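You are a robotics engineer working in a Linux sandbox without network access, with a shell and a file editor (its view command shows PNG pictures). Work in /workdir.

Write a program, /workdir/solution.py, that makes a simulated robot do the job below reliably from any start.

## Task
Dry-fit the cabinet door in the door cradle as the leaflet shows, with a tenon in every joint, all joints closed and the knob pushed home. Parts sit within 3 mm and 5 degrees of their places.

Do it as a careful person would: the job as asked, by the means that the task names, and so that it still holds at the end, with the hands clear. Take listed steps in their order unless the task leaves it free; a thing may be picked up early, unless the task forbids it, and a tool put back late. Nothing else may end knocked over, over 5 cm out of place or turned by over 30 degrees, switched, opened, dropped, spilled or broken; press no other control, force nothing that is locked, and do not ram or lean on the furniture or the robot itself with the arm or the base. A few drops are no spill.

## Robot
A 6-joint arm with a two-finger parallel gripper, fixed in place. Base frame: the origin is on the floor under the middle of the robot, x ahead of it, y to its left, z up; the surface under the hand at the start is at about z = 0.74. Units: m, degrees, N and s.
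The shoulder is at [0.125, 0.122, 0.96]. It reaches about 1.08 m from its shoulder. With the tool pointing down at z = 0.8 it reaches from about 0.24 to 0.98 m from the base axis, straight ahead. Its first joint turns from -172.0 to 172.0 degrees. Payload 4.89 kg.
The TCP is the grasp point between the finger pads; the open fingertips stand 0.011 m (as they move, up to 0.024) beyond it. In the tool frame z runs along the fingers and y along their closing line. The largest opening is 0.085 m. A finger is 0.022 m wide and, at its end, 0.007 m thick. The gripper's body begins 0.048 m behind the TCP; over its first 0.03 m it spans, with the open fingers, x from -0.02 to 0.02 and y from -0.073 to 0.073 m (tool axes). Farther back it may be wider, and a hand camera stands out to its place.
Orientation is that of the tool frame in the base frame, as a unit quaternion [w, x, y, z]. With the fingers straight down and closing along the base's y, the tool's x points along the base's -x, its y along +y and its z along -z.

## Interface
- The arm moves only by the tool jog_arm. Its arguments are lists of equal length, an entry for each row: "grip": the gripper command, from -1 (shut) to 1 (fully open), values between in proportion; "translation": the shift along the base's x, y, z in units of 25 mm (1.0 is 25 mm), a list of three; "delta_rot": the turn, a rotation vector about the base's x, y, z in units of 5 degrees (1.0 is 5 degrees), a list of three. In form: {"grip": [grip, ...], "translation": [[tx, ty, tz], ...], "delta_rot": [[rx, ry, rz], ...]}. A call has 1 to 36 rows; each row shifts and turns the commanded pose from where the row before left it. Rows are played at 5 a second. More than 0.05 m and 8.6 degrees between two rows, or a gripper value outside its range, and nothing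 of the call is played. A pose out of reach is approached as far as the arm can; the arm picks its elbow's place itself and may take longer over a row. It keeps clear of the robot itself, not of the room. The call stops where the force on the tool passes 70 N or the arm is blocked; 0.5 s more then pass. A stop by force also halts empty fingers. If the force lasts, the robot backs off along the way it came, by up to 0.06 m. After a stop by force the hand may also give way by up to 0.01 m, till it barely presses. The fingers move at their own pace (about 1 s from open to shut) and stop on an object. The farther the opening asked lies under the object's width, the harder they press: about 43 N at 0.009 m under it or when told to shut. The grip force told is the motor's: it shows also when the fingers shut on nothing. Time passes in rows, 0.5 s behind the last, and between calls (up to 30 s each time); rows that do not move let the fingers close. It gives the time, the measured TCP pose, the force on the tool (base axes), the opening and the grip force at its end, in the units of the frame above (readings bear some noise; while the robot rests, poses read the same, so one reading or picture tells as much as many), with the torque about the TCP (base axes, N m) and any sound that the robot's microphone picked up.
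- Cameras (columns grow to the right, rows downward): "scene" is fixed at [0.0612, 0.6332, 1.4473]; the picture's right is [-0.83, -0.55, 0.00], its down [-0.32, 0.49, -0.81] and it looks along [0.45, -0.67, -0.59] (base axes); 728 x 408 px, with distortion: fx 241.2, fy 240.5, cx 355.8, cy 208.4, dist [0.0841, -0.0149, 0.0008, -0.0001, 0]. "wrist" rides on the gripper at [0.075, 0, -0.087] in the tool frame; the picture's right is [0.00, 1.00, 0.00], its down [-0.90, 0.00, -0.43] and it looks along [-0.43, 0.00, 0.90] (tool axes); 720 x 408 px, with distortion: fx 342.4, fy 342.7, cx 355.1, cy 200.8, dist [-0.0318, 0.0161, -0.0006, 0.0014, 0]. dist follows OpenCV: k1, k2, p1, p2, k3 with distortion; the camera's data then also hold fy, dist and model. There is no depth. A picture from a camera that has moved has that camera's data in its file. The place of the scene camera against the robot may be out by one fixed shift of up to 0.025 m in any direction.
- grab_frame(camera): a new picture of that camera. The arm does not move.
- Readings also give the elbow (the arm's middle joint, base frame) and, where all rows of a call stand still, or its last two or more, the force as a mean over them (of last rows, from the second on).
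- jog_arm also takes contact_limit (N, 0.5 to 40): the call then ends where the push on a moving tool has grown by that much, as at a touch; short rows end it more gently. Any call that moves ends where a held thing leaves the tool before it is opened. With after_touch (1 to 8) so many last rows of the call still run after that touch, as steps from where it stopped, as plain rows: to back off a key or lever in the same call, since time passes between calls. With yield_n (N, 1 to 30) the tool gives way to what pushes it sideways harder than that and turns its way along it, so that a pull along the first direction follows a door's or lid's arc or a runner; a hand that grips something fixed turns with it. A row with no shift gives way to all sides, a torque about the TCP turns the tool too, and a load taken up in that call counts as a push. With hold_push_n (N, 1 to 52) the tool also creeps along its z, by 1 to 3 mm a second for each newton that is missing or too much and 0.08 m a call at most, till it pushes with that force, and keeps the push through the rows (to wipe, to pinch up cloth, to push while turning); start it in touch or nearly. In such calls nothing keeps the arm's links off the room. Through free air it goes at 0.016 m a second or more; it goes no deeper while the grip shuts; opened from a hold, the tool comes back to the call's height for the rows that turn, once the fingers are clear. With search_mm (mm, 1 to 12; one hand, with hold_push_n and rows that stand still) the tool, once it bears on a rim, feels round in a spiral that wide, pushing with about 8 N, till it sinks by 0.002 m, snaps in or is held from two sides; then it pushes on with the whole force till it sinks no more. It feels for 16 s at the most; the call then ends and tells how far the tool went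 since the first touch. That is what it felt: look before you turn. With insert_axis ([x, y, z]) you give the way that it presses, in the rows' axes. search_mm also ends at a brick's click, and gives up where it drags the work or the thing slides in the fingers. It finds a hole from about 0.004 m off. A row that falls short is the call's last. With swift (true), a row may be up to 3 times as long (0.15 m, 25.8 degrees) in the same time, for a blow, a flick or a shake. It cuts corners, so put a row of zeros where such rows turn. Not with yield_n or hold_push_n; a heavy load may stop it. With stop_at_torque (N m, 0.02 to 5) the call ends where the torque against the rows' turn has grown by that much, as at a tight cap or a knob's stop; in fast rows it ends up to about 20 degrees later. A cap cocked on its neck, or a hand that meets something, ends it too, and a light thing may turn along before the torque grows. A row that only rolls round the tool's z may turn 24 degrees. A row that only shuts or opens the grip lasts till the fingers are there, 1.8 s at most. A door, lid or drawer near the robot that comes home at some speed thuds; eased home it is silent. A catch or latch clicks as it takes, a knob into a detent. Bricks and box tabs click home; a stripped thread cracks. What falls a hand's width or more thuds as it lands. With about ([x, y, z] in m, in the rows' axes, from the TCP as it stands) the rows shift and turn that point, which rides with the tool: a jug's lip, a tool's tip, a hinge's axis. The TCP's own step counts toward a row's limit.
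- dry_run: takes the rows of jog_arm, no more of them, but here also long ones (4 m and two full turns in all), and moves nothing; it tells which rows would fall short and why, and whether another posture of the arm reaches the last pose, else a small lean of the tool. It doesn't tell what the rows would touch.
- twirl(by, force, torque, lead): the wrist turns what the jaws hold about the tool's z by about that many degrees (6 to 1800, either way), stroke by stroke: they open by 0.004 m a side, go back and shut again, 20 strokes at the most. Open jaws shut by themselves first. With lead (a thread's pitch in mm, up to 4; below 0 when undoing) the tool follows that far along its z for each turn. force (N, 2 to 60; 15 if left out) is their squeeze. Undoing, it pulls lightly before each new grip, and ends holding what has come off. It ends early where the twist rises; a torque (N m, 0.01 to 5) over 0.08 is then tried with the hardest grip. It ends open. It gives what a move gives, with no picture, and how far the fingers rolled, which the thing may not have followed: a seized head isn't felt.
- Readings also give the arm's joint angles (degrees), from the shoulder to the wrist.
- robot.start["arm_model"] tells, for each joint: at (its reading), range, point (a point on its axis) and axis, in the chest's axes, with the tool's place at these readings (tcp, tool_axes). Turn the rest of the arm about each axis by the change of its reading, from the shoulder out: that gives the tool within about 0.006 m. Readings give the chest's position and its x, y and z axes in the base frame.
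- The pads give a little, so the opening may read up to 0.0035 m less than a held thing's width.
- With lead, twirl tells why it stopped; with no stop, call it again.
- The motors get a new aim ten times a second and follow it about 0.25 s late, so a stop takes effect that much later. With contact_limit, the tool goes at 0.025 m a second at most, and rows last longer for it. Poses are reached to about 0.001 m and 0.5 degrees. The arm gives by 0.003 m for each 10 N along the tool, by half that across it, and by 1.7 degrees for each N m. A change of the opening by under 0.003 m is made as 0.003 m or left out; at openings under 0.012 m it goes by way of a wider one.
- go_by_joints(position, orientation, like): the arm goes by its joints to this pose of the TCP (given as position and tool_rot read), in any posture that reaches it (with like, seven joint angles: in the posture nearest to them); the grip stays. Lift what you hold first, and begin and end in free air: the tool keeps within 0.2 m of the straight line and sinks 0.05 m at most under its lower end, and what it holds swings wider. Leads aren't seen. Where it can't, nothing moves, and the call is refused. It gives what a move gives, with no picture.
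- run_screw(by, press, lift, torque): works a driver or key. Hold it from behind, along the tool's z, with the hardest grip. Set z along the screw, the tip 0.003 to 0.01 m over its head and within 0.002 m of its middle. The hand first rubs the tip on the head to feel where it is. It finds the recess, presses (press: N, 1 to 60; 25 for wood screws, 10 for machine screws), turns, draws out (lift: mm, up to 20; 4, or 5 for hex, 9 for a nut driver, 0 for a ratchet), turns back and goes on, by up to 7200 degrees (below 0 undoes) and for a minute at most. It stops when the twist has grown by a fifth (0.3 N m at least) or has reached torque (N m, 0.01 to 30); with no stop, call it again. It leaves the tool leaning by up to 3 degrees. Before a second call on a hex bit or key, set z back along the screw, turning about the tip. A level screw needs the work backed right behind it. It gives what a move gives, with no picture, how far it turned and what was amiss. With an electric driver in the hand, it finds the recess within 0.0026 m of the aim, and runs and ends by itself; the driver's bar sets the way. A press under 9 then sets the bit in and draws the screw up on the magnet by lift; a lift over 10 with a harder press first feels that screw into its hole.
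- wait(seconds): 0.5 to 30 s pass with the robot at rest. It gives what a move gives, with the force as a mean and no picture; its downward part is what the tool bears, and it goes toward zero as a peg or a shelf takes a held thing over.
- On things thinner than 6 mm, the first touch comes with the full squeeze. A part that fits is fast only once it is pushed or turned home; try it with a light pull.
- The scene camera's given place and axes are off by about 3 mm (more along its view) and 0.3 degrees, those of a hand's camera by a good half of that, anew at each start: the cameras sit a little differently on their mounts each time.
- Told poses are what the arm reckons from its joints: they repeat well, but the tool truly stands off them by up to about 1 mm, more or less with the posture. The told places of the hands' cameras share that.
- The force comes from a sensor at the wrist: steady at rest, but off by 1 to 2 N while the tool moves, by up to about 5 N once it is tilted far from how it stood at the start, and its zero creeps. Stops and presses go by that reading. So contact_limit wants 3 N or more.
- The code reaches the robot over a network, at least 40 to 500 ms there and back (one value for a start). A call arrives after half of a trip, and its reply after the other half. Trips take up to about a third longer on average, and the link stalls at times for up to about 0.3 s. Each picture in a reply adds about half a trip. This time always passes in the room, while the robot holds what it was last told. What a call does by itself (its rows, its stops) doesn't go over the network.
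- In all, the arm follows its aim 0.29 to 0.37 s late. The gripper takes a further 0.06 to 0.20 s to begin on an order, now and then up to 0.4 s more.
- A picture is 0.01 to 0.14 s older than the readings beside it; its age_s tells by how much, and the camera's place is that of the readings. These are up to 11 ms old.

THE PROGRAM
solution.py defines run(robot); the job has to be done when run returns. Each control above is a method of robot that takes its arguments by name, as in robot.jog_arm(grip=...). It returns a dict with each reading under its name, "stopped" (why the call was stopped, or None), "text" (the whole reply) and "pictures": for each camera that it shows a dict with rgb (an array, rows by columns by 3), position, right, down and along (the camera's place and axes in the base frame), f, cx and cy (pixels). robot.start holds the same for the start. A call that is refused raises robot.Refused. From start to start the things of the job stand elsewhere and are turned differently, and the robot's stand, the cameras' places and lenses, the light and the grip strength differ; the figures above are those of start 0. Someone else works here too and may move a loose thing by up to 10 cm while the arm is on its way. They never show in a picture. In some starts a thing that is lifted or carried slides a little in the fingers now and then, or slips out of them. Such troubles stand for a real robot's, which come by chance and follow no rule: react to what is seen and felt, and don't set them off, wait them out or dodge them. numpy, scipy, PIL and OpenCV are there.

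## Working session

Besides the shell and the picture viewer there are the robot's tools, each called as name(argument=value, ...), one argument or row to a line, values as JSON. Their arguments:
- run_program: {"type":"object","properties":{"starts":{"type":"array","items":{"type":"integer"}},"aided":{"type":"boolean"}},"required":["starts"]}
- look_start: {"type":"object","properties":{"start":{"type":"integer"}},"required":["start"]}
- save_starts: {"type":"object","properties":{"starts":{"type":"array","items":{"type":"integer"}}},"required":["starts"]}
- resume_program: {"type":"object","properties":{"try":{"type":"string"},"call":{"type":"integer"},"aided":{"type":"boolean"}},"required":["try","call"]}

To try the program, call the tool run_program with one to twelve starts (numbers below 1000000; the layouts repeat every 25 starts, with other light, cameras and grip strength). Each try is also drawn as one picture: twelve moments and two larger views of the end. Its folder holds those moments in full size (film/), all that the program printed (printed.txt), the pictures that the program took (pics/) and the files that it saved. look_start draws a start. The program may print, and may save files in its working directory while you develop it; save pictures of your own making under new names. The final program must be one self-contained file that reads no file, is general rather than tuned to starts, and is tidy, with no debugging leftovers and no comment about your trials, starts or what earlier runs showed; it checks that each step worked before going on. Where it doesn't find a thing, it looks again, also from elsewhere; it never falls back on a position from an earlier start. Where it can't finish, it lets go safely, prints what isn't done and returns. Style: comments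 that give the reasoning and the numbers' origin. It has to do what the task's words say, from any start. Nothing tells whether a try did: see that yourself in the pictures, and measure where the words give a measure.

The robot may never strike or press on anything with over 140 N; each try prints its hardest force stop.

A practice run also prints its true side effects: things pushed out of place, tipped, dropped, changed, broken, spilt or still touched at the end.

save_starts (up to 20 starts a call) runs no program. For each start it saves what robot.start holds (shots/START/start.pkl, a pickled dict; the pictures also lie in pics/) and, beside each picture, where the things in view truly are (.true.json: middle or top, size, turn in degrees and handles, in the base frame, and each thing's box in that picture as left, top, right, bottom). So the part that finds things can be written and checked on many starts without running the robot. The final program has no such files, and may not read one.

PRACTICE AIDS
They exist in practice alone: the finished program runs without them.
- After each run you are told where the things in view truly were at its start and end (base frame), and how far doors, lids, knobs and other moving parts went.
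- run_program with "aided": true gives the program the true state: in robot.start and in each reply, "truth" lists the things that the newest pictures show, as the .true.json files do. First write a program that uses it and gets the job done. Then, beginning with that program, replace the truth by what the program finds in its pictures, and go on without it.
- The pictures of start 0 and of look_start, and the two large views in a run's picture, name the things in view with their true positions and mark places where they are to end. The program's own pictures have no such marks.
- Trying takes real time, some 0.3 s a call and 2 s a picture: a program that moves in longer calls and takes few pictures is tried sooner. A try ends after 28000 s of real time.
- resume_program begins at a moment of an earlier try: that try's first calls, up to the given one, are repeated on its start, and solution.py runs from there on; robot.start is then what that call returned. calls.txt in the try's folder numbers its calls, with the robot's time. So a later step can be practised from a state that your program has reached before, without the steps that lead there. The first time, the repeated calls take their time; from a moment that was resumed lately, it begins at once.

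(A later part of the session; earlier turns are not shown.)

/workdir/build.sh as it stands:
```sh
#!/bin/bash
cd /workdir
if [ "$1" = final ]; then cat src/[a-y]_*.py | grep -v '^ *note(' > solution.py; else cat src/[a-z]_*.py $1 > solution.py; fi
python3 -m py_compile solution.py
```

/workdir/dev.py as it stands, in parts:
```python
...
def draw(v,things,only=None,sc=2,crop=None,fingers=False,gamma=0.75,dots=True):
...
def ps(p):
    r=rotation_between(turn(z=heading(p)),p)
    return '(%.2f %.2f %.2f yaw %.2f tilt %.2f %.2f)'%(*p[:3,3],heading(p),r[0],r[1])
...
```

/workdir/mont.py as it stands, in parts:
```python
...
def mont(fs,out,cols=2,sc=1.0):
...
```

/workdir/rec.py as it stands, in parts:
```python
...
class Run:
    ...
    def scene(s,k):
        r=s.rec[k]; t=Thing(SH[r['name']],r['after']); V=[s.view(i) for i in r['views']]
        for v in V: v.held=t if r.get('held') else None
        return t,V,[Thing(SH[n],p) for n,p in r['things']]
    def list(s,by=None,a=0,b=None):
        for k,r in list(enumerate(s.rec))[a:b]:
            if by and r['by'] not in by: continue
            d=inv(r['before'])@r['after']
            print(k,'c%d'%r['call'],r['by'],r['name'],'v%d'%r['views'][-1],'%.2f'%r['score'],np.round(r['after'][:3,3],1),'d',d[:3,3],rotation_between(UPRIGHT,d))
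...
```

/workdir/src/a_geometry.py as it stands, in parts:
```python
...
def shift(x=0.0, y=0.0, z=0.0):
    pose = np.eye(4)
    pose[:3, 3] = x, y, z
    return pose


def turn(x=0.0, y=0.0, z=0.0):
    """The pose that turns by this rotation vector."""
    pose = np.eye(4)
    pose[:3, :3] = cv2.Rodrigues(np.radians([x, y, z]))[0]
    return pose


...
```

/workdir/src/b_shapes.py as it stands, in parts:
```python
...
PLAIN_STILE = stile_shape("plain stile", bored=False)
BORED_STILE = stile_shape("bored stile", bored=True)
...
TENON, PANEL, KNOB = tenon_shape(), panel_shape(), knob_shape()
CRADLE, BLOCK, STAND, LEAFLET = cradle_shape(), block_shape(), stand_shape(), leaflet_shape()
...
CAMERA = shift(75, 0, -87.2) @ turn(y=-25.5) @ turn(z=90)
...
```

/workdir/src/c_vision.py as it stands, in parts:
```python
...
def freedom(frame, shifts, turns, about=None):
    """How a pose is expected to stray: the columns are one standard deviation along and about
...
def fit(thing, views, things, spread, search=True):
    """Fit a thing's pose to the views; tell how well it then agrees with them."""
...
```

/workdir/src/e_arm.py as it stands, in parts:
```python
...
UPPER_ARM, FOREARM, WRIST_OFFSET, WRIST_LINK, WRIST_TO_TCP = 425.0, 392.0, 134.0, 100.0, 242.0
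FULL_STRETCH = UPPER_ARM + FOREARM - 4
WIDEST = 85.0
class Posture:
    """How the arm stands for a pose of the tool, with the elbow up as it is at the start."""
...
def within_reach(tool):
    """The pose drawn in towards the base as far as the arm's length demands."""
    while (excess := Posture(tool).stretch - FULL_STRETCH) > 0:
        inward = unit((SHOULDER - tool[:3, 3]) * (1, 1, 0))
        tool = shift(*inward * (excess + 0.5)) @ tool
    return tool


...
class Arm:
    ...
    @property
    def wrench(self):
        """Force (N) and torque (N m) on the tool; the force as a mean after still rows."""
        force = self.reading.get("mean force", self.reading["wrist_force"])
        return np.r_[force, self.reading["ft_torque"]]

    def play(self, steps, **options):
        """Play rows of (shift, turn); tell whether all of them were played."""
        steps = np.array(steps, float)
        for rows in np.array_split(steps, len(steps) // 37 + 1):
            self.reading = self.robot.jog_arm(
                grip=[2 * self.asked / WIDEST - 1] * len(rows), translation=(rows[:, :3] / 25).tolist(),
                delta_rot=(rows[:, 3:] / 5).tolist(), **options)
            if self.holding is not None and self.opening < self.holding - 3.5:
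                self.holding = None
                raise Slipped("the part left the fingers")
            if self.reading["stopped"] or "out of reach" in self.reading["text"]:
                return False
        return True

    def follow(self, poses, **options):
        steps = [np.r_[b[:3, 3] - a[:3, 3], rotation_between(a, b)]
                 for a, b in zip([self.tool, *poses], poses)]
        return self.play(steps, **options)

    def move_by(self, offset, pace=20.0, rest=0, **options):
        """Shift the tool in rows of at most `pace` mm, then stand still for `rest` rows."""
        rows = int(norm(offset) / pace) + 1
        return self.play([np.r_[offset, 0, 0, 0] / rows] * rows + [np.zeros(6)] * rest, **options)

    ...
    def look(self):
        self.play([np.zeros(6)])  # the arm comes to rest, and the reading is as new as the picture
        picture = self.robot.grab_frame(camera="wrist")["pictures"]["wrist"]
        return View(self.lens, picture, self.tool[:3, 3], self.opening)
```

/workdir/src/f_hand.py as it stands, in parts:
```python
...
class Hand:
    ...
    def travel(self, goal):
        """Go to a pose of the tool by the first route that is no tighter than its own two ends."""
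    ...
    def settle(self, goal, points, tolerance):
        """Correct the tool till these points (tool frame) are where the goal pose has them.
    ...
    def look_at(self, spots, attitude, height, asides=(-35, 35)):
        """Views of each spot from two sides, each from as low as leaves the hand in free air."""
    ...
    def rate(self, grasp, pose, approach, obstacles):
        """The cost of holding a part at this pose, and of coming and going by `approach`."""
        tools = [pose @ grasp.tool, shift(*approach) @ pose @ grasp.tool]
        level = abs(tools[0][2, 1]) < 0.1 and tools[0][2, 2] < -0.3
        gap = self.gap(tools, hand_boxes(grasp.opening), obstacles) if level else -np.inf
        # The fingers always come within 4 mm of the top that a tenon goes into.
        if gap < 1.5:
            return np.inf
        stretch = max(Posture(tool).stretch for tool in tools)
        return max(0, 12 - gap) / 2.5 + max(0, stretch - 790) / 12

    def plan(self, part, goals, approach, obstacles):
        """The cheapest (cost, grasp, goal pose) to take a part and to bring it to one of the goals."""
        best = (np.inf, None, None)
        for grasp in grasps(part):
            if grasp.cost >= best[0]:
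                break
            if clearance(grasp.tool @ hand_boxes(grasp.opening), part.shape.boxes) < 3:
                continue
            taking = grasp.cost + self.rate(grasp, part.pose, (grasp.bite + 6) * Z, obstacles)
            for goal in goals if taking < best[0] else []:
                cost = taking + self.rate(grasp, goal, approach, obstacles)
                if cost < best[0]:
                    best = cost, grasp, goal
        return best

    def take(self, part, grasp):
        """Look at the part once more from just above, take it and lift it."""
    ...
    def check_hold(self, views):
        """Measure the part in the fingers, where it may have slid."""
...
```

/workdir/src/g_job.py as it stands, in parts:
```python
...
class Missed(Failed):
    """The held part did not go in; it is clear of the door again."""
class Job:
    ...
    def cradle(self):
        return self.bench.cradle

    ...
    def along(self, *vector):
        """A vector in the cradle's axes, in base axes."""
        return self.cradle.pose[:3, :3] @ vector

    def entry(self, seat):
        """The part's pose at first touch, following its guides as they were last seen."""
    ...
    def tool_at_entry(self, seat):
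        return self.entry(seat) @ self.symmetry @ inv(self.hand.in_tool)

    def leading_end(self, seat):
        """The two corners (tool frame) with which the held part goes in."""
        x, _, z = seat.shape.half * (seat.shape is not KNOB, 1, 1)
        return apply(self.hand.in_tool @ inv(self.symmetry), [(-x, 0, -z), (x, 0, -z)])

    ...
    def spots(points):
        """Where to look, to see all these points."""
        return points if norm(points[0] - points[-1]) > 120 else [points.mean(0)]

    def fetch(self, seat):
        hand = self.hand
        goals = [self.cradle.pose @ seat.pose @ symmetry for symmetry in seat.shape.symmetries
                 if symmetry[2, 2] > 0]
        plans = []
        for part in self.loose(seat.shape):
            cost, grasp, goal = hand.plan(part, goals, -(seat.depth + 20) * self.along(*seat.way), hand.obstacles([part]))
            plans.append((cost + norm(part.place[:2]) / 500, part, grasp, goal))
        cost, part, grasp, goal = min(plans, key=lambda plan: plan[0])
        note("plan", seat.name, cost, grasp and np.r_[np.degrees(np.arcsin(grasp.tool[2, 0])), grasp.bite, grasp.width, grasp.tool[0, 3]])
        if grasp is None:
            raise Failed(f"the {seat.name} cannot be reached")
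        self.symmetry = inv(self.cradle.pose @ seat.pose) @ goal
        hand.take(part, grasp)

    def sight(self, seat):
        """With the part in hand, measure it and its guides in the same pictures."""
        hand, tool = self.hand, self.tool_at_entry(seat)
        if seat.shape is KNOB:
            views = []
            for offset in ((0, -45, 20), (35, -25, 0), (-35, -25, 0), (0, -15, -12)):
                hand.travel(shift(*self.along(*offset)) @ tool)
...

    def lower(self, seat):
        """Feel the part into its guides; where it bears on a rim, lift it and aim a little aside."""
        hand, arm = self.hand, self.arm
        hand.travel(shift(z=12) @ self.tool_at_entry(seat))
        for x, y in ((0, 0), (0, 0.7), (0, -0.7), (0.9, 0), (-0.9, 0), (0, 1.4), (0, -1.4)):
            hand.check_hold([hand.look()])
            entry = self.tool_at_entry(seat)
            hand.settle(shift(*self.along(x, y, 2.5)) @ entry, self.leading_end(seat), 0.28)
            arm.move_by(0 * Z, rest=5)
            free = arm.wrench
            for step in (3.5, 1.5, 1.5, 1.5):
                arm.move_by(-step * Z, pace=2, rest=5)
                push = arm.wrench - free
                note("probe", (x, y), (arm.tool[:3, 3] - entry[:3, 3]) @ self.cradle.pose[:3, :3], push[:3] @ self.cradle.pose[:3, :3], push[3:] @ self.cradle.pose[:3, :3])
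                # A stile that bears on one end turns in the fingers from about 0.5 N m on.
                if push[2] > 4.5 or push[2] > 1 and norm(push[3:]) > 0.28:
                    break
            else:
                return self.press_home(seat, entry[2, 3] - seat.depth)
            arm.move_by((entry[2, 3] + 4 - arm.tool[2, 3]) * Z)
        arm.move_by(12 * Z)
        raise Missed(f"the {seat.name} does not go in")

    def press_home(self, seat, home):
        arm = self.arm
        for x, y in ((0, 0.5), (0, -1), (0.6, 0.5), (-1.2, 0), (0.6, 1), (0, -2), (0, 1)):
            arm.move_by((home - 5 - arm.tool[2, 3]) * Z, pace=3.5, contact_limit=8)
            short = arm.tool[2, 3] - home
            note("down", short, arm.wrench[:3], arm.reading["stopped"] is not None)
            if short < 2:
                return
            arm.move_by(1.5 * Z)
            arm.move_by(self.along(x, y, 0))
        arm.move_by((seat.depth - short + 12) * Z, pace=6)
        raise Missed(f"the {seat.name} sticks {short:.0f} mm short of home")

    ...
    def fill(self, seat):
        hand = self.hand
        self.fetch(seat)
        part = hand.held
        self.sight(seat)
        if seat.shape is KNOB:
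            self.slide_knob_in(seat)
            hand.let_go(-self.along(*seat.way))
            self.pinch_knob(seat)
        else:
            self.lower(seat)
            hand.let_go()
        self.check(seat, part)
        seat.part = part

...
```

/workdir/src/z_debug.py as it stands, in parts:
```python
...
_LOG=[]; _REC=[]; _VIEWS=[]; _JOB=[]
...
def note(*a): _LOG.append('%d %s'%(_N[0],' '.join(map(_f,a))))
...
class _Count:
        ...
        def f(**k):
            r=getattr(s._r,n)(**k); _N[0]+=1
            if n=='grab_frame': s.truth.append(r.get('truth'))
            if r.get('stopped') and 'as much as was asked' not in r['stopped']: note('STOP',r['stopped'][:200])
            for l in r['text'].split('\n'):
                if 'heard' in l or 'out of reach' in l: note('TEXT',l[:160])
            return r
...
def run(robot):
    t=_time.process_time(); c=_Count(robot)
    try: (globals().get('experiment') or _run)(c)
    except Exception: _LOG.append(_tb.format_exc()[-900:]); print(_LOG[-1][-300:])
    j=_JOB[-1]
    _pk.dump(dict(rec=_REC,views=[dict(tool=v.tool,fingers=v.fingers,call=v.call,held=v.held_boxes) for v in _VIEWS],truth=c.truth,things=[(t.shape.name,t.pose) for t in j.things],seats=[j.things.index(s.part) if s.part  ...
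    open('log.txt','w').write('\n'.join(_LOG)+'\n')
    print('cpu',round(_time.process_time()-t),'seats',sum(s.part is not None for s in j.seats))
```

run_program(
  starts=[25],
  aided=true,
)

```text
start 25: the program ran to its end; ended at 33 s after 28 calls; force stops 0; side effects: none; picture: runs/019_start25/film.png
truly, at the start (base frame, m): plain door stile middle [0.817, -0.089, 0.762], turned 100.0 degrees; bored door stile middle [0.524, -0.125, 0.762], turned 96.0 degrees; door end rail middle [0.55, 0.08, 0.795], turned 67.0 degrees; beech tenon middle [0.706, -0.358, 0.772], turned -71.0 degrees; beech tenon middle [0.779, -0.401, 0.772], turned -71.0 degrees; twin-grooved rail middle [0.551, 0.352, 0.795], turned -156.0 degrees; beech tenon middle [0.727, -0.419, 0.772], turned -71.0 degrees; beech tenon middle [0.81, -0.323, 0.772], turned -71.0 degrees; door end rail middle [0.893, 0.206, 0.795], turned -136.0 degrees; beech tenon middle [0.758, -0.341, 0.772], turned -71.0 degrees; beech tenon middle [0.831, -0.384, 0.772], turned -71.0 degrees; walnut door panel middle [0.71, 0.2, 0.81], turned -90.0 degrees; walnut door panel middle [0.77, 0.2, 0.81], turned -90.0 degrees; walnut door knob middle [0.607, -0.161, 0.76], turned 156.0 degrees; rail stand middle [0.65, 0.2, 0.752], turned -90.0 degrees
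truly, at the end (base frame, m): plain door stile middle [0.817, -0.089, 0.762], turned 100.0 degrees; bored door stile middle [0.524, -0.125, 0.762], turned 96.0 degrees; door end rail middle [0.55, 0.08, 0.795], turned 67.0 degrees; beech tenon middle [0.706, -0.358, 0.772], turned -71.0 degrees; beech tenon middle [0.779, -0.401, 0.772], turned -71.0 degrees; twin-grooved rail middle [0.551, 0.352, 0.795], turned -156.0 degrees; beech tenon middle [0.727, -0.419, 0.772], turned -71.0 degrees; beech tenon middle [0.81, -0.323, 0.772], turned -71.0 degrees; door end rail middle [0.893, 0.206, 0.795], turned -136.0 degrees; beech tenon middle [0.758, -0.341, 0.772], turned -71.0 degrees; beech tenon middle [0.831, -0.384, 0.772], turned -71.0 degrees; walnut door panel middle [0.71, 0.2, 0.81], turned -90.0 degrees; walnut door panel middle [0.77, 0.2, 0.81], turned -90.0 degrees; walnut door knob middle [0.607, -0.161, 0.76], turned 156.0 degrees; tenon block middle [0.74, -0.381, 0.752], turned -71.0 degrees
ravel(within_reach(shift(x, y, TABLE + 350) @ turn(y=tilt) @ DOWN))
    ~~~~~~~~~~~~~~~~^^^^^^^^^^^^^^^^^^^^^^^^^^^^^^^^^^^^^^^^^^^^^^^^^^^^^^^^^^^^^^
  File "solution.py", line 964, in travel
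    raise Failed("there is no clear way for the arm")
<run_path>.Failed: there is no clear way for the arm

cpu 0 seats 0
```

```bash
cd /workdir && python3 - <<'E'
p='src/e_arm.py'; s=open(p).read()
s=s.replace('FULL_STRETCH = UPPER_ARM + FOREARM - 4','FULL_STRETCH = UPPER_ARM + FOREARM - 3')
s=s.replace('''    """The pose drawn in towards the base as far as the arm's length demands."""
    while (excess := Posture(tool).stretch - FULL_STRETCH) > 0:''','''    """The pose drawn in towards the base till the arm has 5 mm of its length to spare."""
    while (excess := Posture(tool).stretch + 5 - FULL_STRETCH) > 0:''')
open(p,'w').write(s)
p='src/f_hand.py'; s=open(p).read()
s=s.replace("        return max(0, 12 - gap) / 2.5 + max(0, stretch - 790) / 12","        return max(0, 12 - gap) / 2.5 + max(0, stretch - 790) / 12 + 20 * (stretch > FULL_STRETCH - 3)")
open(p,'w').write(s)
E
./build.sh
```

```text
(no output)
```

run_program(
  starts=[25],
  aided=true,
)

```text
start 25: the program ran to its end; ended at 177 s after 116 calls; force stops 0; side effects: none; picture: runs/020_start25/film.png
truly, at the start (base frame, m): plain door stile middle [0.817, -0.089, 0.762], turned 100.0 degrees; bored door stile middle [0.524, -0.125, 0.762], turned 96.0 degrees; door end rail middle [0.55, 0.08, 0.795], turned 67.0 degrees; beech tenon middle [0.706, -0.358, 0.772], turned -71.0 degrees; beech tenon middle [0.779, -0.401, 0.772], turned -71.0 degrees; twin-grooved rail middle [0.551, 0.352, 0.795], turned -156.0 degrees; beech tenon middle [0.727, -0.419, 0.772], turned -71.0 degrees; beech tenon middle [0.81, -0.323, 0.772], turned -71.0 degrees; door end rail middle [0.893, 0.206, 0.795], turned -136.0 degrees; beech tenon middle [0.758, -0.341, 0.772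], turned -71.0 degrees; beech tenon middle [0.831, -0.384, 0.772], turned -71.0 degrees; walnut door panel middle [0.71, 0.2, 0.81], turned -90.0 degrees; walnut door panel middle [0.77, 0.2, 0.81], turned -90.0 degrees; walnut door knob middle [0.607, -0.161, 0.76], turned 156.0 degrees; rail stand middle [0.65, 0.2, 0.752], turned -90.0 degrees
truly, at the end (base frame, m): plain door stile middle [0.795, -0.018, 0.756], turned -86.0 degrees; bored door stile middle [0.524, -0.125, 0.762], turned 96.0 degrees; door end rail middle [0.55, 0.08, 0.795], turned 67.0 degrees; beech tenon middle [0.706, -0.358, 0.772], turned -71.0 degrees; beech tenon middle [0.779, -0.401, 0.772], turned -71.0 degrees; twin-grooved rail middle [0.551, 0.352, 0.795], turned -156.0 degrees; beech tenon middle [0.727, -0.419, 0.772], turned -71.0 degrees; beech tenon middle [0.81, -0.323, 0.772], turned -71.0 degrees; door end rail middle [0.893, 0.206, 0.795], turned -136.0 degrees; beech tenon middle [0.758, -0.341, 0.772], turned -71.0 degrees; beech tenon middle [0.831, -0.384, 0.772], turned -71.0 degrees; walnut door panel middle [0.71, 0.2, 0.81], turned -90.0 degrees; walnut door panel middle [0.77, 0.2, 0.81], turned -90.0 degrees; walnut door knob middle [0.607, -0.161, 0.76], turned 156.0 degrees; cabinet door leaflet middle [1.001, -0.072, 0.873], turned -94.0 degrees; rail stand middle [0.65, 0.2, 0.752], turned -90.0 degrees
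m.follow(leg):
           ~~~~~~~~~~~~~~~^^^^^
  File "solution.py", line 824, in follow
    return self.play(steps, **options)
           ~~~~~~~~~^^^^^^^^^^^^^^^^^^
  File "solution.py", line 816, in play
    raise Slipped("the part left the fingers")
<run_path>.Slipped: the part left the fingers

cpu 19 seats 0
```

```bash
cd /workdir; cut -c1-150 runs/020_start25/log.txt | head -150
```

```text
49 cradle [709.95 -100.34 740.00] 0.80
55 find tenon block [740.18 -380.94 752.00] 0.94 0.95 [780.66 687.22]
61 find stand [650.27 199.81 752.00] 0.82 0.77 [823.03]
61 mount [1.56 -1.02 -2.09] [0.09 -0.32 0.11]
67 find bored stile [523.72 -124.93 762.50] 0.85 0.85 [1001.29 968.20 585.77]
73 find plain stile [817.21 -89.21 762.50] 0.86 0.84 [2003.32 1139.38 1108.97]
79 find twin-grooved rail [551.49 351.95 795.00] 0.85 0.86 [543.88 507.67 476.77]
85 find end rail [893.23 205.86 795.00] 0.80 0.78 [536.43 520.30 404.12]
91 find end rail [549.86 79.98 795.00] 0.84 0.84 [754.92 703.04 611.53]
97 find knob [606.81 -161.35 760.00] 0.90 0.93 [221.16]
97 mount [1.51 -1.16 -1.97] [0.06 -0.32 0.10]
97 ink [0.27 10.66]
97 plan plain stile 1.64 [-0.00 24.00 20.00 -0.00]
116 STOP stopped in row 4: the held thing left the tool; the commanded pose is now the measured one
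periment') or _run)(c)
         ~~~~~~~~~~~~~~~~~~~~~~~~~~~~~~~~~~~~~^^^
  File "solution.py", line 1499, in run
    Job(robot).run()
    ~~~~~~~~~~~~~~^^
  File "solution.py", line 1495, in run
    self.fill(seat)
    ~~~~~~~~~^^^^^^
  File "solution.py", line 1481, in fill
    self.sight(seat)
    ~~~~~~~~~~^^^^^^
  File "solution.py", line 1374, in sight
    views = hand.look_at(self.spots(mouth), tool, (tool @ CAMERA)[2, 3] - mouth[0, 2] + 18)
  File "solution.py", line 1014, in look_at
    self.travel(tool)
    ~~~~~~~~~~~^^^^^^
  File "solution.py", line 966, in travel
    if not self.arm.follow(leg):
           ~~~~~~~~~~~~~~~^^^^^
  File "solution.py", line 824, in follow
    return self.play(steps, **options)
           ~~~~~~~~~^^^^^^^^^^^^^^^^^^
  File "solution.py", line 816, in play
    raise Slipped("the part left the fingers")
<run_path>.Slipped: the part left the fingers
```

View /workdir/runs/020_start25/film.png

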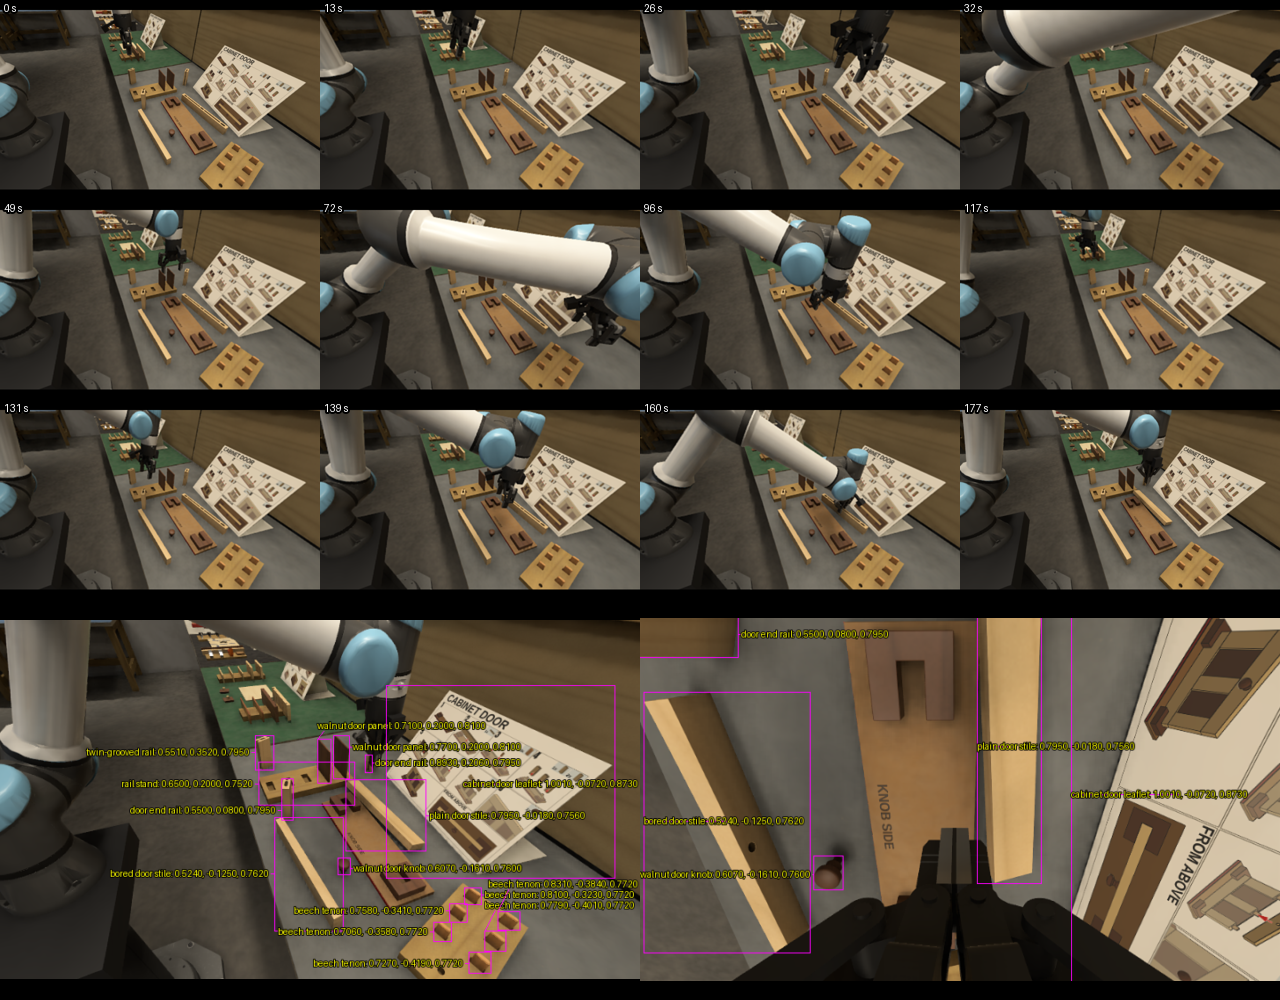

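```bash
cd /workdir && tail -12 runs/020_start25/calls.txt; grep -n "" runs/017_start25/calls.txt | sed -n '143,170p' | tr '\n' ' '
```

```text
105 154.8 s grab_frame
106 155.8 s jog_arm
107 158.1 s jog_arm
108 159.7 s jog_arm
109 160.6 s jog_arm
110 162.0 s jog_arm
111 164.5 s jog_arm
112 172.4 s jog_arm
113 173.9 s jog_arm
114 174.9 s jog_arm
115 174.9 s grab_frame
116 176.6 s jog_arm
143:143 193.0 s jog_arm 144:144 195.3 s jog_arm 145:145 196.9 s jog_arm 146:146 197.8 s jog_arm 147:147 199.1 s jog_arm 148:148 200.1 s jog_arm 149:149 200.1 s grab_frame 150:150 202.7 s jog_arm 151:151 210.7 s jog_arm 152:152 212.2 s jog_arm 153:153 213.1 s jog_arm 154:154 213.2 s grab_frame 155:155 215.0 s jog_arm 156:156 216.3 s jog_arm 157:157 217.8 s jog_arm 158:158 218.8 s jog_arm 159:159 218.8 s grab_frame 160:160 220.4 s jog_arm 161:161 222.9 s jog_arm 162:162 224.3 s jog_arm 163:163 225.2 s jog_arm 164:164 225.3 s grab_frame 165:165 226.7 s jog_arm 166:166 228.0 s jog_arm 167:167 229.3 s jog_arm 168:168 230.2 s jog_arm 169:169 230.3 s grab_frame 170:170 231.8 s jog_arm 
```

```bash
cd /workdir && python3 - <<'E'
p='src/g_job.py'; s=open(p).read()
s=s.replace('''        self.symmetry = inv(self.cradle.pose @ seat.pose) @ goal
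        hand.take(part, grasp)

    def sight(self, seat):
        """With the part in hand, measure it and its guides in the same pictures."""
        hand, tool = self.hand, self.tool_at_entry(seat)
        if seat.shape is KNOB:''','''        self.symmetry = inv(self.cradle.pose @ seat.pose) @ goal
        self.sight(seat, self.entry(seat) @ self.symmetry @ grasp.tool)
        hand.take(part, grasp)

    def sight(self, seat, tool):
        """Measure a seat's guides with the arm nearly as it will stand to put the part in, so
        that the arm's own errors are the same both times."""
        hand = self.hand
        if seat.shape is KNOB:''')
s=s.replace('''            views = hand.look_at(self.spots(mouth), tool, (tool @ CAMERA)[2, 3] - mouth[0, 2] + 18)
        hand.check_hold(views[-2:])
''','''            views = hand.look_at(self.spots(mouth), tool, 135)
''')
s=s.replace('''        part = hand.held
        self.sight(seat)
''','''        part = hand.held
''')
open(p,'w').write(s)
p='src/f_hand.py'; s=open(p).read()
s=s.replace('''                cost = taking + self.rate(grasp, goal, approach, obstacles)
''','''                swing = abs(Posture(goal @ grasp.tool).roll - Posture(part.pose @ grasp.tool).roll)
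                cost = taking + self.rate(grasp, goal, approach, obstacles) + swing / 200
''')
open(p,'w').write(s)
p='src/z_debug.py'; s=open(p).read()
s=s.replace("except Exception: _LOG.append(_tb.format_exc()[-900:]); print(_LOG[-1][-300:])","except Exception as e: _LOG.append('EXC '+' < '.join('%s:%d'%(f.name,f.lineno) for f in _tb.extract_tb(e.__traceback__)[::-1][:6])+' '+repr(e)); print(_LOG[-1][-300:])")
open(p,'w').write(s)
E
./build.sh
```

```text
(no output)
```

run_program(
  starts=[50],
  aided=true,
)

```text
start 50: the program ran to its end; ended at 337 s after 225 calls; force stops 0; side effects: pd hinge stile is still touched; picture: runs/021_start50/film.png
truly, at the start (base frame, m): plain door stile middle [0.817, -0.089, 0.762], turned 100.0 degrees; bored door stile middle [0.524, -0.125, 0.762], turned 96.0 degrees; door end rail middle [0.55, 0.08, 0.795], turned 67.0 degrees; beech tenon middle [0.706, -0.358, 0.772], turned -71.0 degrees; beech tenon middle [0.779, -0.401, 0.772], turned -71.0 degrees; twin-grooved rail middle [0.551, 0.352, 0.795], turned -156.0 degrees; beech tenon middle [0.727, -0.419, 0.772], turned -71.0 degrees; beech tenon middle [0.811, -0.323, 0.772], turned -71.0 degrees; door end rail middle [0.893, 0.206, 0.795], turned -136.0 degrees; beech tenon middle [0.758, -0.34, 0.772], turned -71.0 degrees; beech tenon middle [0.831, -0.383, 0.772], turned -71.0 degrees; walnut door panel middle [0.71, 0.2, 0.81], turned -90.0 degrees; walnut door panel middle [0.77, 0.2, 0.81], turned -90.0 degrees; walnut door knob middle [0.607, -0.161, 0.76], turned 156.0 degrees; rail stand middle [0.65, 0.2, 0.752], turned -90.0 degrees
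truly, at the end (base frame, m): plain door stile middle [0.708, -0.1, 0.81], turned 90.0 degrees; bored door stile middle [0.524, -0.125, 0.762], turned 96.0 degrees; door end rail middle [0.55, 0.08, 0.795], turned 67.0 degrees; beech tenon middle [0.706, -0.358, 0.772], turned -71.0 degrees; beech tenon middle [0.779, -0.401, 0.772], turned -71.0 degrees; beech tenon middle [0.727, -0.419, 0.772], turned -71.0 degrees; beech tenon middle [0.811, -0.323, 0.772], turned -71.0 degrees; beech tenon middle [0.758, -0.34, 0.772], turned -71.0 degrees; beech tenon middle [0.831, -0.383, 0.772], turned -71.0 degrees; walnut door knob middle [0.607, -0.161, 0.76], turned 156.0 degrees; cabinet door leaflet middle [1.001, -0.071, 0.873], turned -94.0 degrees; tenon block middle [0.74, -0.38, 0.752], turned -71.0 degrees; rail stand middle [0.65, 0.2, 0.752], turned -90.0 degrees
EXC lower:1404 < fill:1488 < run:1496 < run:1500 < run:1537 Missed('the plain stile does not go in')
cpu 16 seats 0
```

```bash
cd /workdir; cut -c1-150 runs/021_start50/log.txt | grep -v ' find ' | head -150
```

```text
50 cradle [709.45 -98.89 740.00] 0.78
62 mount [1.07 2.35 -2.72] [-0.21 -0.21 0.04]
98 mount [0.90 2.26 -2.52] [-0.22 -0.19 0.04]
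98 ink [0.28 10.38]
98 plan plain stile 1.68 [-0.00 24.00 20.00 0.00]
142 probe (0, 0) [0.20 -0.10 -0.05] [0.16 0.59 2.61] [-0.12 -0.12 -0.01]
143 probe (0, 0) [-0.30 0.00 -0.85] [-0.63 0.94 5.11] [-0.22 -0.35 -0.04]
156 probe (0, 0.7) [-0.80 0.80 0.44] [-0.15 0.19 3.66] [-0.05 -0.05 -0.00]
157 probe (0, 0.7) [-0.80 0.70 0.44] [-0.21 -0.32 6.81] [-0.06 -0.04 0.02]
169 probe (0, -0.7) [0.31 -1.11 0.66] [-0.21 -0.42 3.64] [0.03 -0.19 0.02]
170 probe (0, -0.7) [0.31 -1.01 0.66] [-0.75 -0.65 8.59] [-0.06 -0.20 -0.01]
182 probe (0.9, 0) [1.01 0.40 -0.41] [-0.57 0.51 1.74] [-0.12 -0.23 -0.01]
183 probe (0.9, 0) [1.01 0.40 -1.11] [-0.62 0.27 2.69] [-0.11 -0.37 -0.00]
196 probe (-0.9, 0) [-0.78 -0.50 -0.53] [0.12 0.05 1.32] [-0.04 0.25 0.02]
197 probe (-0.9, 0) [-0.28 -0.30 -1.03] [1.22 0.24 3.35] [-0.05 0.35 0.02]
210 probe (0, 1.4) [1.01 1.60 0.58] [0.80 -1.51 5.49] [0.09 0.30 0.01]
223 probe (0, -1.4) [0.02 -0.72 0.63] [-0.28 -1.09 5.37] [-0.01 0.02 0.02]
EXC lower:1404 < fill:1488 < run:1496 < run:1500 < run:1537 Missed('the plain stile does not go in')
```

```bash
cd /workdir && cat > /tmp/q.py <<'E'
import sys; sys.path.insert(0,'/workdir')
from rec import *
r=Run('021'); r.list(by=['sight','take','check_hold'])
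ks=[k for k,x in enumerate(r.rec) if x['by']=='check_hold']
t,V,T=r.scene(ks[0]); v=V[0]
c=[x for x in T if x.shape is CRADLE][0]
for k in ks[::2]:
    t,V,T=r.scene(k); v=V[0]; c=[x for x in T if x.shape is CRADLE][0]; c0=c.pose
    for w in V: w.held=t
    s=fit(c,V,T,freedom(c.pose,(0.01,1,0.01),(.01,.01,.5)),search=False)
    print(k,'in tool',ps(inv(v.tool)@t.pose@turn(x=180)),'rel',ps(inv(c0)@t.pose),'cradle refit %.2f'%s,ps(inv(c0)@c.pose))
ks2=[k for k,x in enumerate(r.rec) if x['by']=='sight']
t,V,T=r.scene(ks2[0])
ims=[draw(v,T,[t],sc=1) for v in V[1:3]]
t,V,T=r.scene(ks[0]); c=[x for x in T if x.shape is CRADLE][0]
ims.append(draw(V[0],T,[t,c],sc=1)); t,V,T=r.scene(ks[-1]); ims.append(draw(V[0],T,[t,c],sc=1))
mont(ims,'pics/m1.png',2,1)
E
python3 /tmp/q.py
```

```text
58 c113 sight cradle v35 0.81 [710.1 -99.2 739.5] d [ 0.21  0.44 -0.52] [-0.03  0.12 -0.04]
59 c119 take plain stile v36 0.93 [816.9 -88.1 762.5] d [-0.18 -0.13 -0.03] [ 0.    0.   -0.08]
60 c122 take plain stile v37 0.91 [817.1 -88.1 762.6] d [-0.02 -0.13  0.1 ] [0.   0.   0.02]
61 c122 take plain stile v37 0.95 [817.1 -88.  762.7] d [ 0.02 -0.08  0.11] [0.   0.   0.02]
62 c133 check_hold plain stile v38 0.94 [711.  -99.1 808.5] d [-0.01 -0.51 -0.05] [ 0.06 -0.03 -0.04]
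63 c133 check_hold plain stile v38 0.94 [711.  -99.1 808.5] d [-0.03 -0.51 -0.1 ] [ 0.06 -0.09 -0.04]
64 c146 check_hold plain stile v39 0.94 [710.2 -99.3 798.7] d [-0.01  0.   -0.01] [ 0.01  0.   -0.01]
65 c146 check_hold plain stile v39 0.94 [710.2 -99.4 798.7] d [-0.03  0.   -0.02] [ 0.01  0.01 -0.01]
66 c160 check_hold plain stile v40 0.94 [711.  -98.6 796.9] d [0.   0.02 0.03] [ 0.01 -0.03  0.02]
67 c160 check_hold plain stile v40 0.94 [711.  -98.6 797. ] d [0.02 0.02 0.03] [ 0.01 -0.07  0.02]
68 c173 check_hold plain stile v41 0.94 [709.  -99.7 796.8] d [ 0.02 -0.01  0.03] [ 0.01 -0.03  0.  ]
69 c173 check_hold plain stile v41 0.94 [709.  -99.6 796.8] d [ 0.04 -0.01  0.03] [ 0.01 -0.07  0.  ]
70 c186 check_hold plain stile v42 0.95 [ 710.3 -100.4  798.6] d [-0.01  0.01 -0.02] [ 0.01 -0.   -0.02]
71 c186 check_hold plain stile v42 0.94 [ 710.3 -100.4  798.5] d [-0.02  0.01 -0.03] [ 0.01 -0.   -0.02]
72 c200 check_hold plain stile v43 0.94 [709.8 -98.8 798.7] d [0.02 0.   0.01] [ 0.01 -0.02  0.  ]
73 c200 check_hold plain stile v43 0.94 [709.8 -98.8 798.7] d [0.03 0.   0.02] [ 0.01 -0.03  0.  ]
74 c213 check_hold plain stile v44 0.94 [711.2 -99.7 798.2] d [-0.01  0.02  0.04] [ 0.01  0.01 -0.  ]
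75 c213 check_hold plain stile v44 0.94 [711.2 -99.7 798.2] d [-0.01  0.02  0.05] [ 0.01  0.02 -0.  ]
62 in tool (-0.01 0.51 22.47 yaw 0.04 tilt 0.06 0.20) rel (-0.29 0.83 69.05 yaw 179.89 tilt -0.17 -0.08) cradle refit 0.91 (-0.00 -0.04 -0.00 yaw 0.00 tilt 0.00 -0.00)
64 in tool (-0.02 0.51 22.48 yaw 0.05 tilt 0.07 0.20) rel (-0.01 0.05 59.24 yaw 179.89 tilt -0.13 0.02) cradle refit 0.92 (0.00 0.04 -0.00 yaw -0.01 tilt -0.00 -0.00)
66 in tool (-0.02 0.49 22.45 yaw 0.04 tilt 0.07 0.23) rel (-0.76 0.88 57.46 yaw -179.94 tilt 0.24 -0.06) cradle refit 0.88 (0.00 -0.05 -0.00 yaw 0.01 tilt -0.00 -0.00)
68 in tool (0.00 0.50 22.43 yaw 0.03 tilt 0.09 0.26) rel (0.31 -1.17 57.29 yaw -179.88 tilt -0.18 -0.00) cradle refit 0.92 (0.00 -0.22 -0.00 yaw 0.01 tilt -0.00 -0.00)
70 in tool (-0.01 0.49 22.44 yaw 0.05 tilt 0.10 0.26) rel (1.03 0.22 59.08 yaw -179.88 tilt 0.05 -0.02) cradle refit 0.91 (0.00 0.06 -0.00 yaw 0.00 tilt 0.00 -0.00)
72 in tool (0.00 0.49 22.43 yaw 0.04 tilt 0.11 0.28) rel (-0.57 -0.30 59.18 yaw -179.76 tilt 0.02 0.45) cradle refit 0.94 (0.00 0.01 -0.00 yaw 0.02 tilt -0.00 -0.00)
74 in tool (-0.01 0.47 22.39 yaw 0.04 tilt 0.11 0.27) rel (0.36 1.03 58.73 yaw 179.73 tilt -0.12 -0.36) cradle refit 0.89 (0.00 -0.09 -0.00 yaw 0.03 tilt 0.00 -0.00)
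```

View /workdir/pics/m1.png

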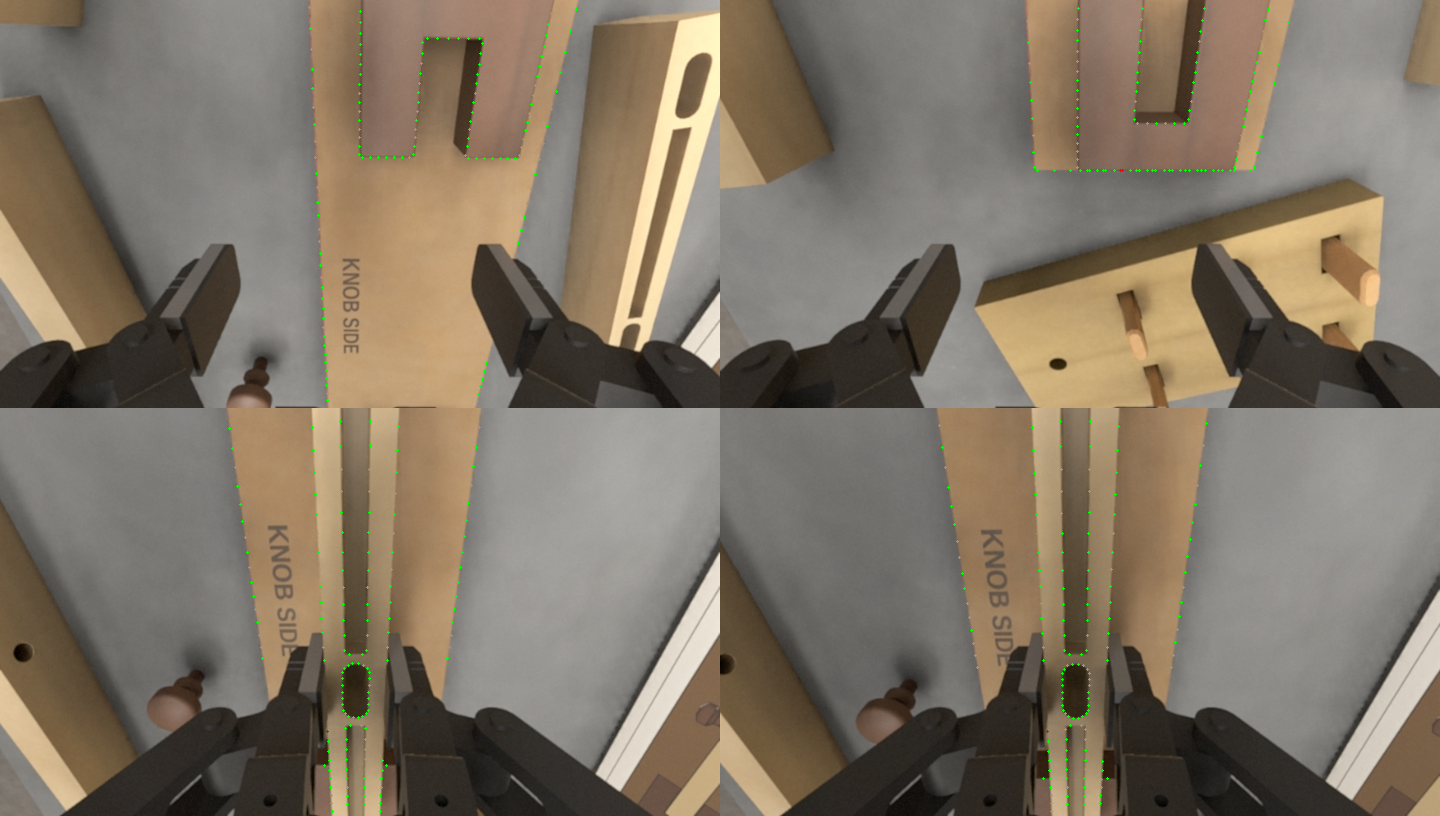

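```bash
cd /workdir && python3 - <<'E'
p='src/g_job.py'; s=open(p).read()
i=s.index('    def lower(self'); j=s.index('    def press_home')
s=s[:i]+'''    def feel_down(self, steps, limit):
        """Go down step by step, and back up if the part bears with over `limit` N; a stile that
        bears on one end would turn in the fingers from about 4 N on."""
        arm = self.arm
        arm.move_by(0 * Z, rest=5)
        free, top = arm.force, arm.tool[2, 3]
        for step in steps:
            arm.move_by(-step * Z, pace=2, rest=5)
            note("probe", (arm.tool[:3, 3] - self.tool_at_entry(self.seat)[:3, 3]) @ self.cradle.pose[:3, :3], (arm.force - free) @ self.cradle.pose[:3, :3])
            if (arm.force - free)[2] > limit:
                arm.move_by((top + 3 - arm.tool[2, 3]) * Z)
                return False
        return True

    def dip_into_cradle(self, seat):
        """The slot is only 1 mm wider than the stile, too little to aim both ends at.  So one long
        edge is dipped in first and laid against the slot's wall, which squares the stile."""
        hand, edge = self.hand, shift(0, 10, -22.5)

        def tool(x, y, z, roll):
            rolled = shift(x, y, z) @ edge @ turn(x=-roll) @ inv(edge)
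            return self.entry(seat) @ rolled @ self.symmetry @ inv(hand.in_tool)

        hand.travel(tool(0, -1.5, 12, 10))
        for x in (0, 0.8, -0.8, 1.6, -1.6):
            hand.check_hold([hand.look()])
            hand.settle(tool(x, -1.5, 2.5, 10), self.leading_end(seat), 0.4)
            if self.feel_down((3.3, 1.4), 1.5):
                self.arm.follow([tool(x, *step) for step in ((0, -2.2, 10), (1.1, -2.2, 10), (1.1, -2.7, 6),
                                                             (1.1, -3.5, 3), (1.1, -5, 0), (0, -6, 0))],
                                contact_limit=14)
                note("dipped", (self.arm.tool[:3, 3] - self.tool_at_entry(seat)[:3, 3]) @ self.cradle.pose[:3, :3], self.arm.force)
                return
        raise Missed(f"the {seat.name} does not go into the cradle")

    def feel_into_joint(self, seat):
        """Feel the part into its guides; where it bears on a rim, lift it and aim a little aside."""
        hand = self.hand
        hand.travel(shift(z=12) @ self.tool_at_entry(seat))
        # A tenon's chamfer takes up 1.4 mm; a panel has none, and 0.5 mm of play.
        pitch = 0.4 if seat.shape is PANEL else 0.9
        for x, y in ((0, 0), (0, 1), (0, -1), (1, 0), (-1, 0), (0, 2), (0, -2)):
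            hand.check_hold([hand.look()])
            aim = shift(*self.along(0.9 * x, pitch * y, 2.5)) @ self.tool_at_entry(seat)
            hand.settle(aim, self.leading_end(seat), 0.25)
            if self.feel_down((3.5, 1.5, 1.5, 1.5), 2.8 if seat.shape is BORED_STILE else 4.5):
                return
        raise Missed(f"the {seat.name} does not go in")

'''+s[j:]
s=s.replace('''    def press_home(self, seat, home):
        arm = self.arm
''','''    def press_home(self, seat):
        arm, home = self.arm, self.tool_at_entry(seat)[2, 3] - seat.depth
''')
s=s.replace('''            self.lower(seat)
''','''            (self.dip_into_cradle if seat.shape is PLAIN_STILE else self.feel_into_joint)(seat)
            self.press_home(seat)
''')
s=s.replace("arm.wrench[:3]","arm.force").replace("arm.wrench","arm.force")
s=s.replace("        hand = self.hand\n        self.fetch(seat)","        hand, self.seat = self.hand, seat\n        self.fetch(seat)")
open(p,'w').write(s)
p='src/e_arm.py'; s=open(p).read()
i=s.index('    def wrench'); j=s.index('    def play')
s=s[:i]+'''    def force(self):
        """The force on the tool (N); after still rows it is their mean."""
        return np.array(self.reading.get("mean force", self.reading["wrist_force"]))

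'''+s[j:]
open(p,'w').write(s)
E
./build.sh
```

```text
(no output)
```

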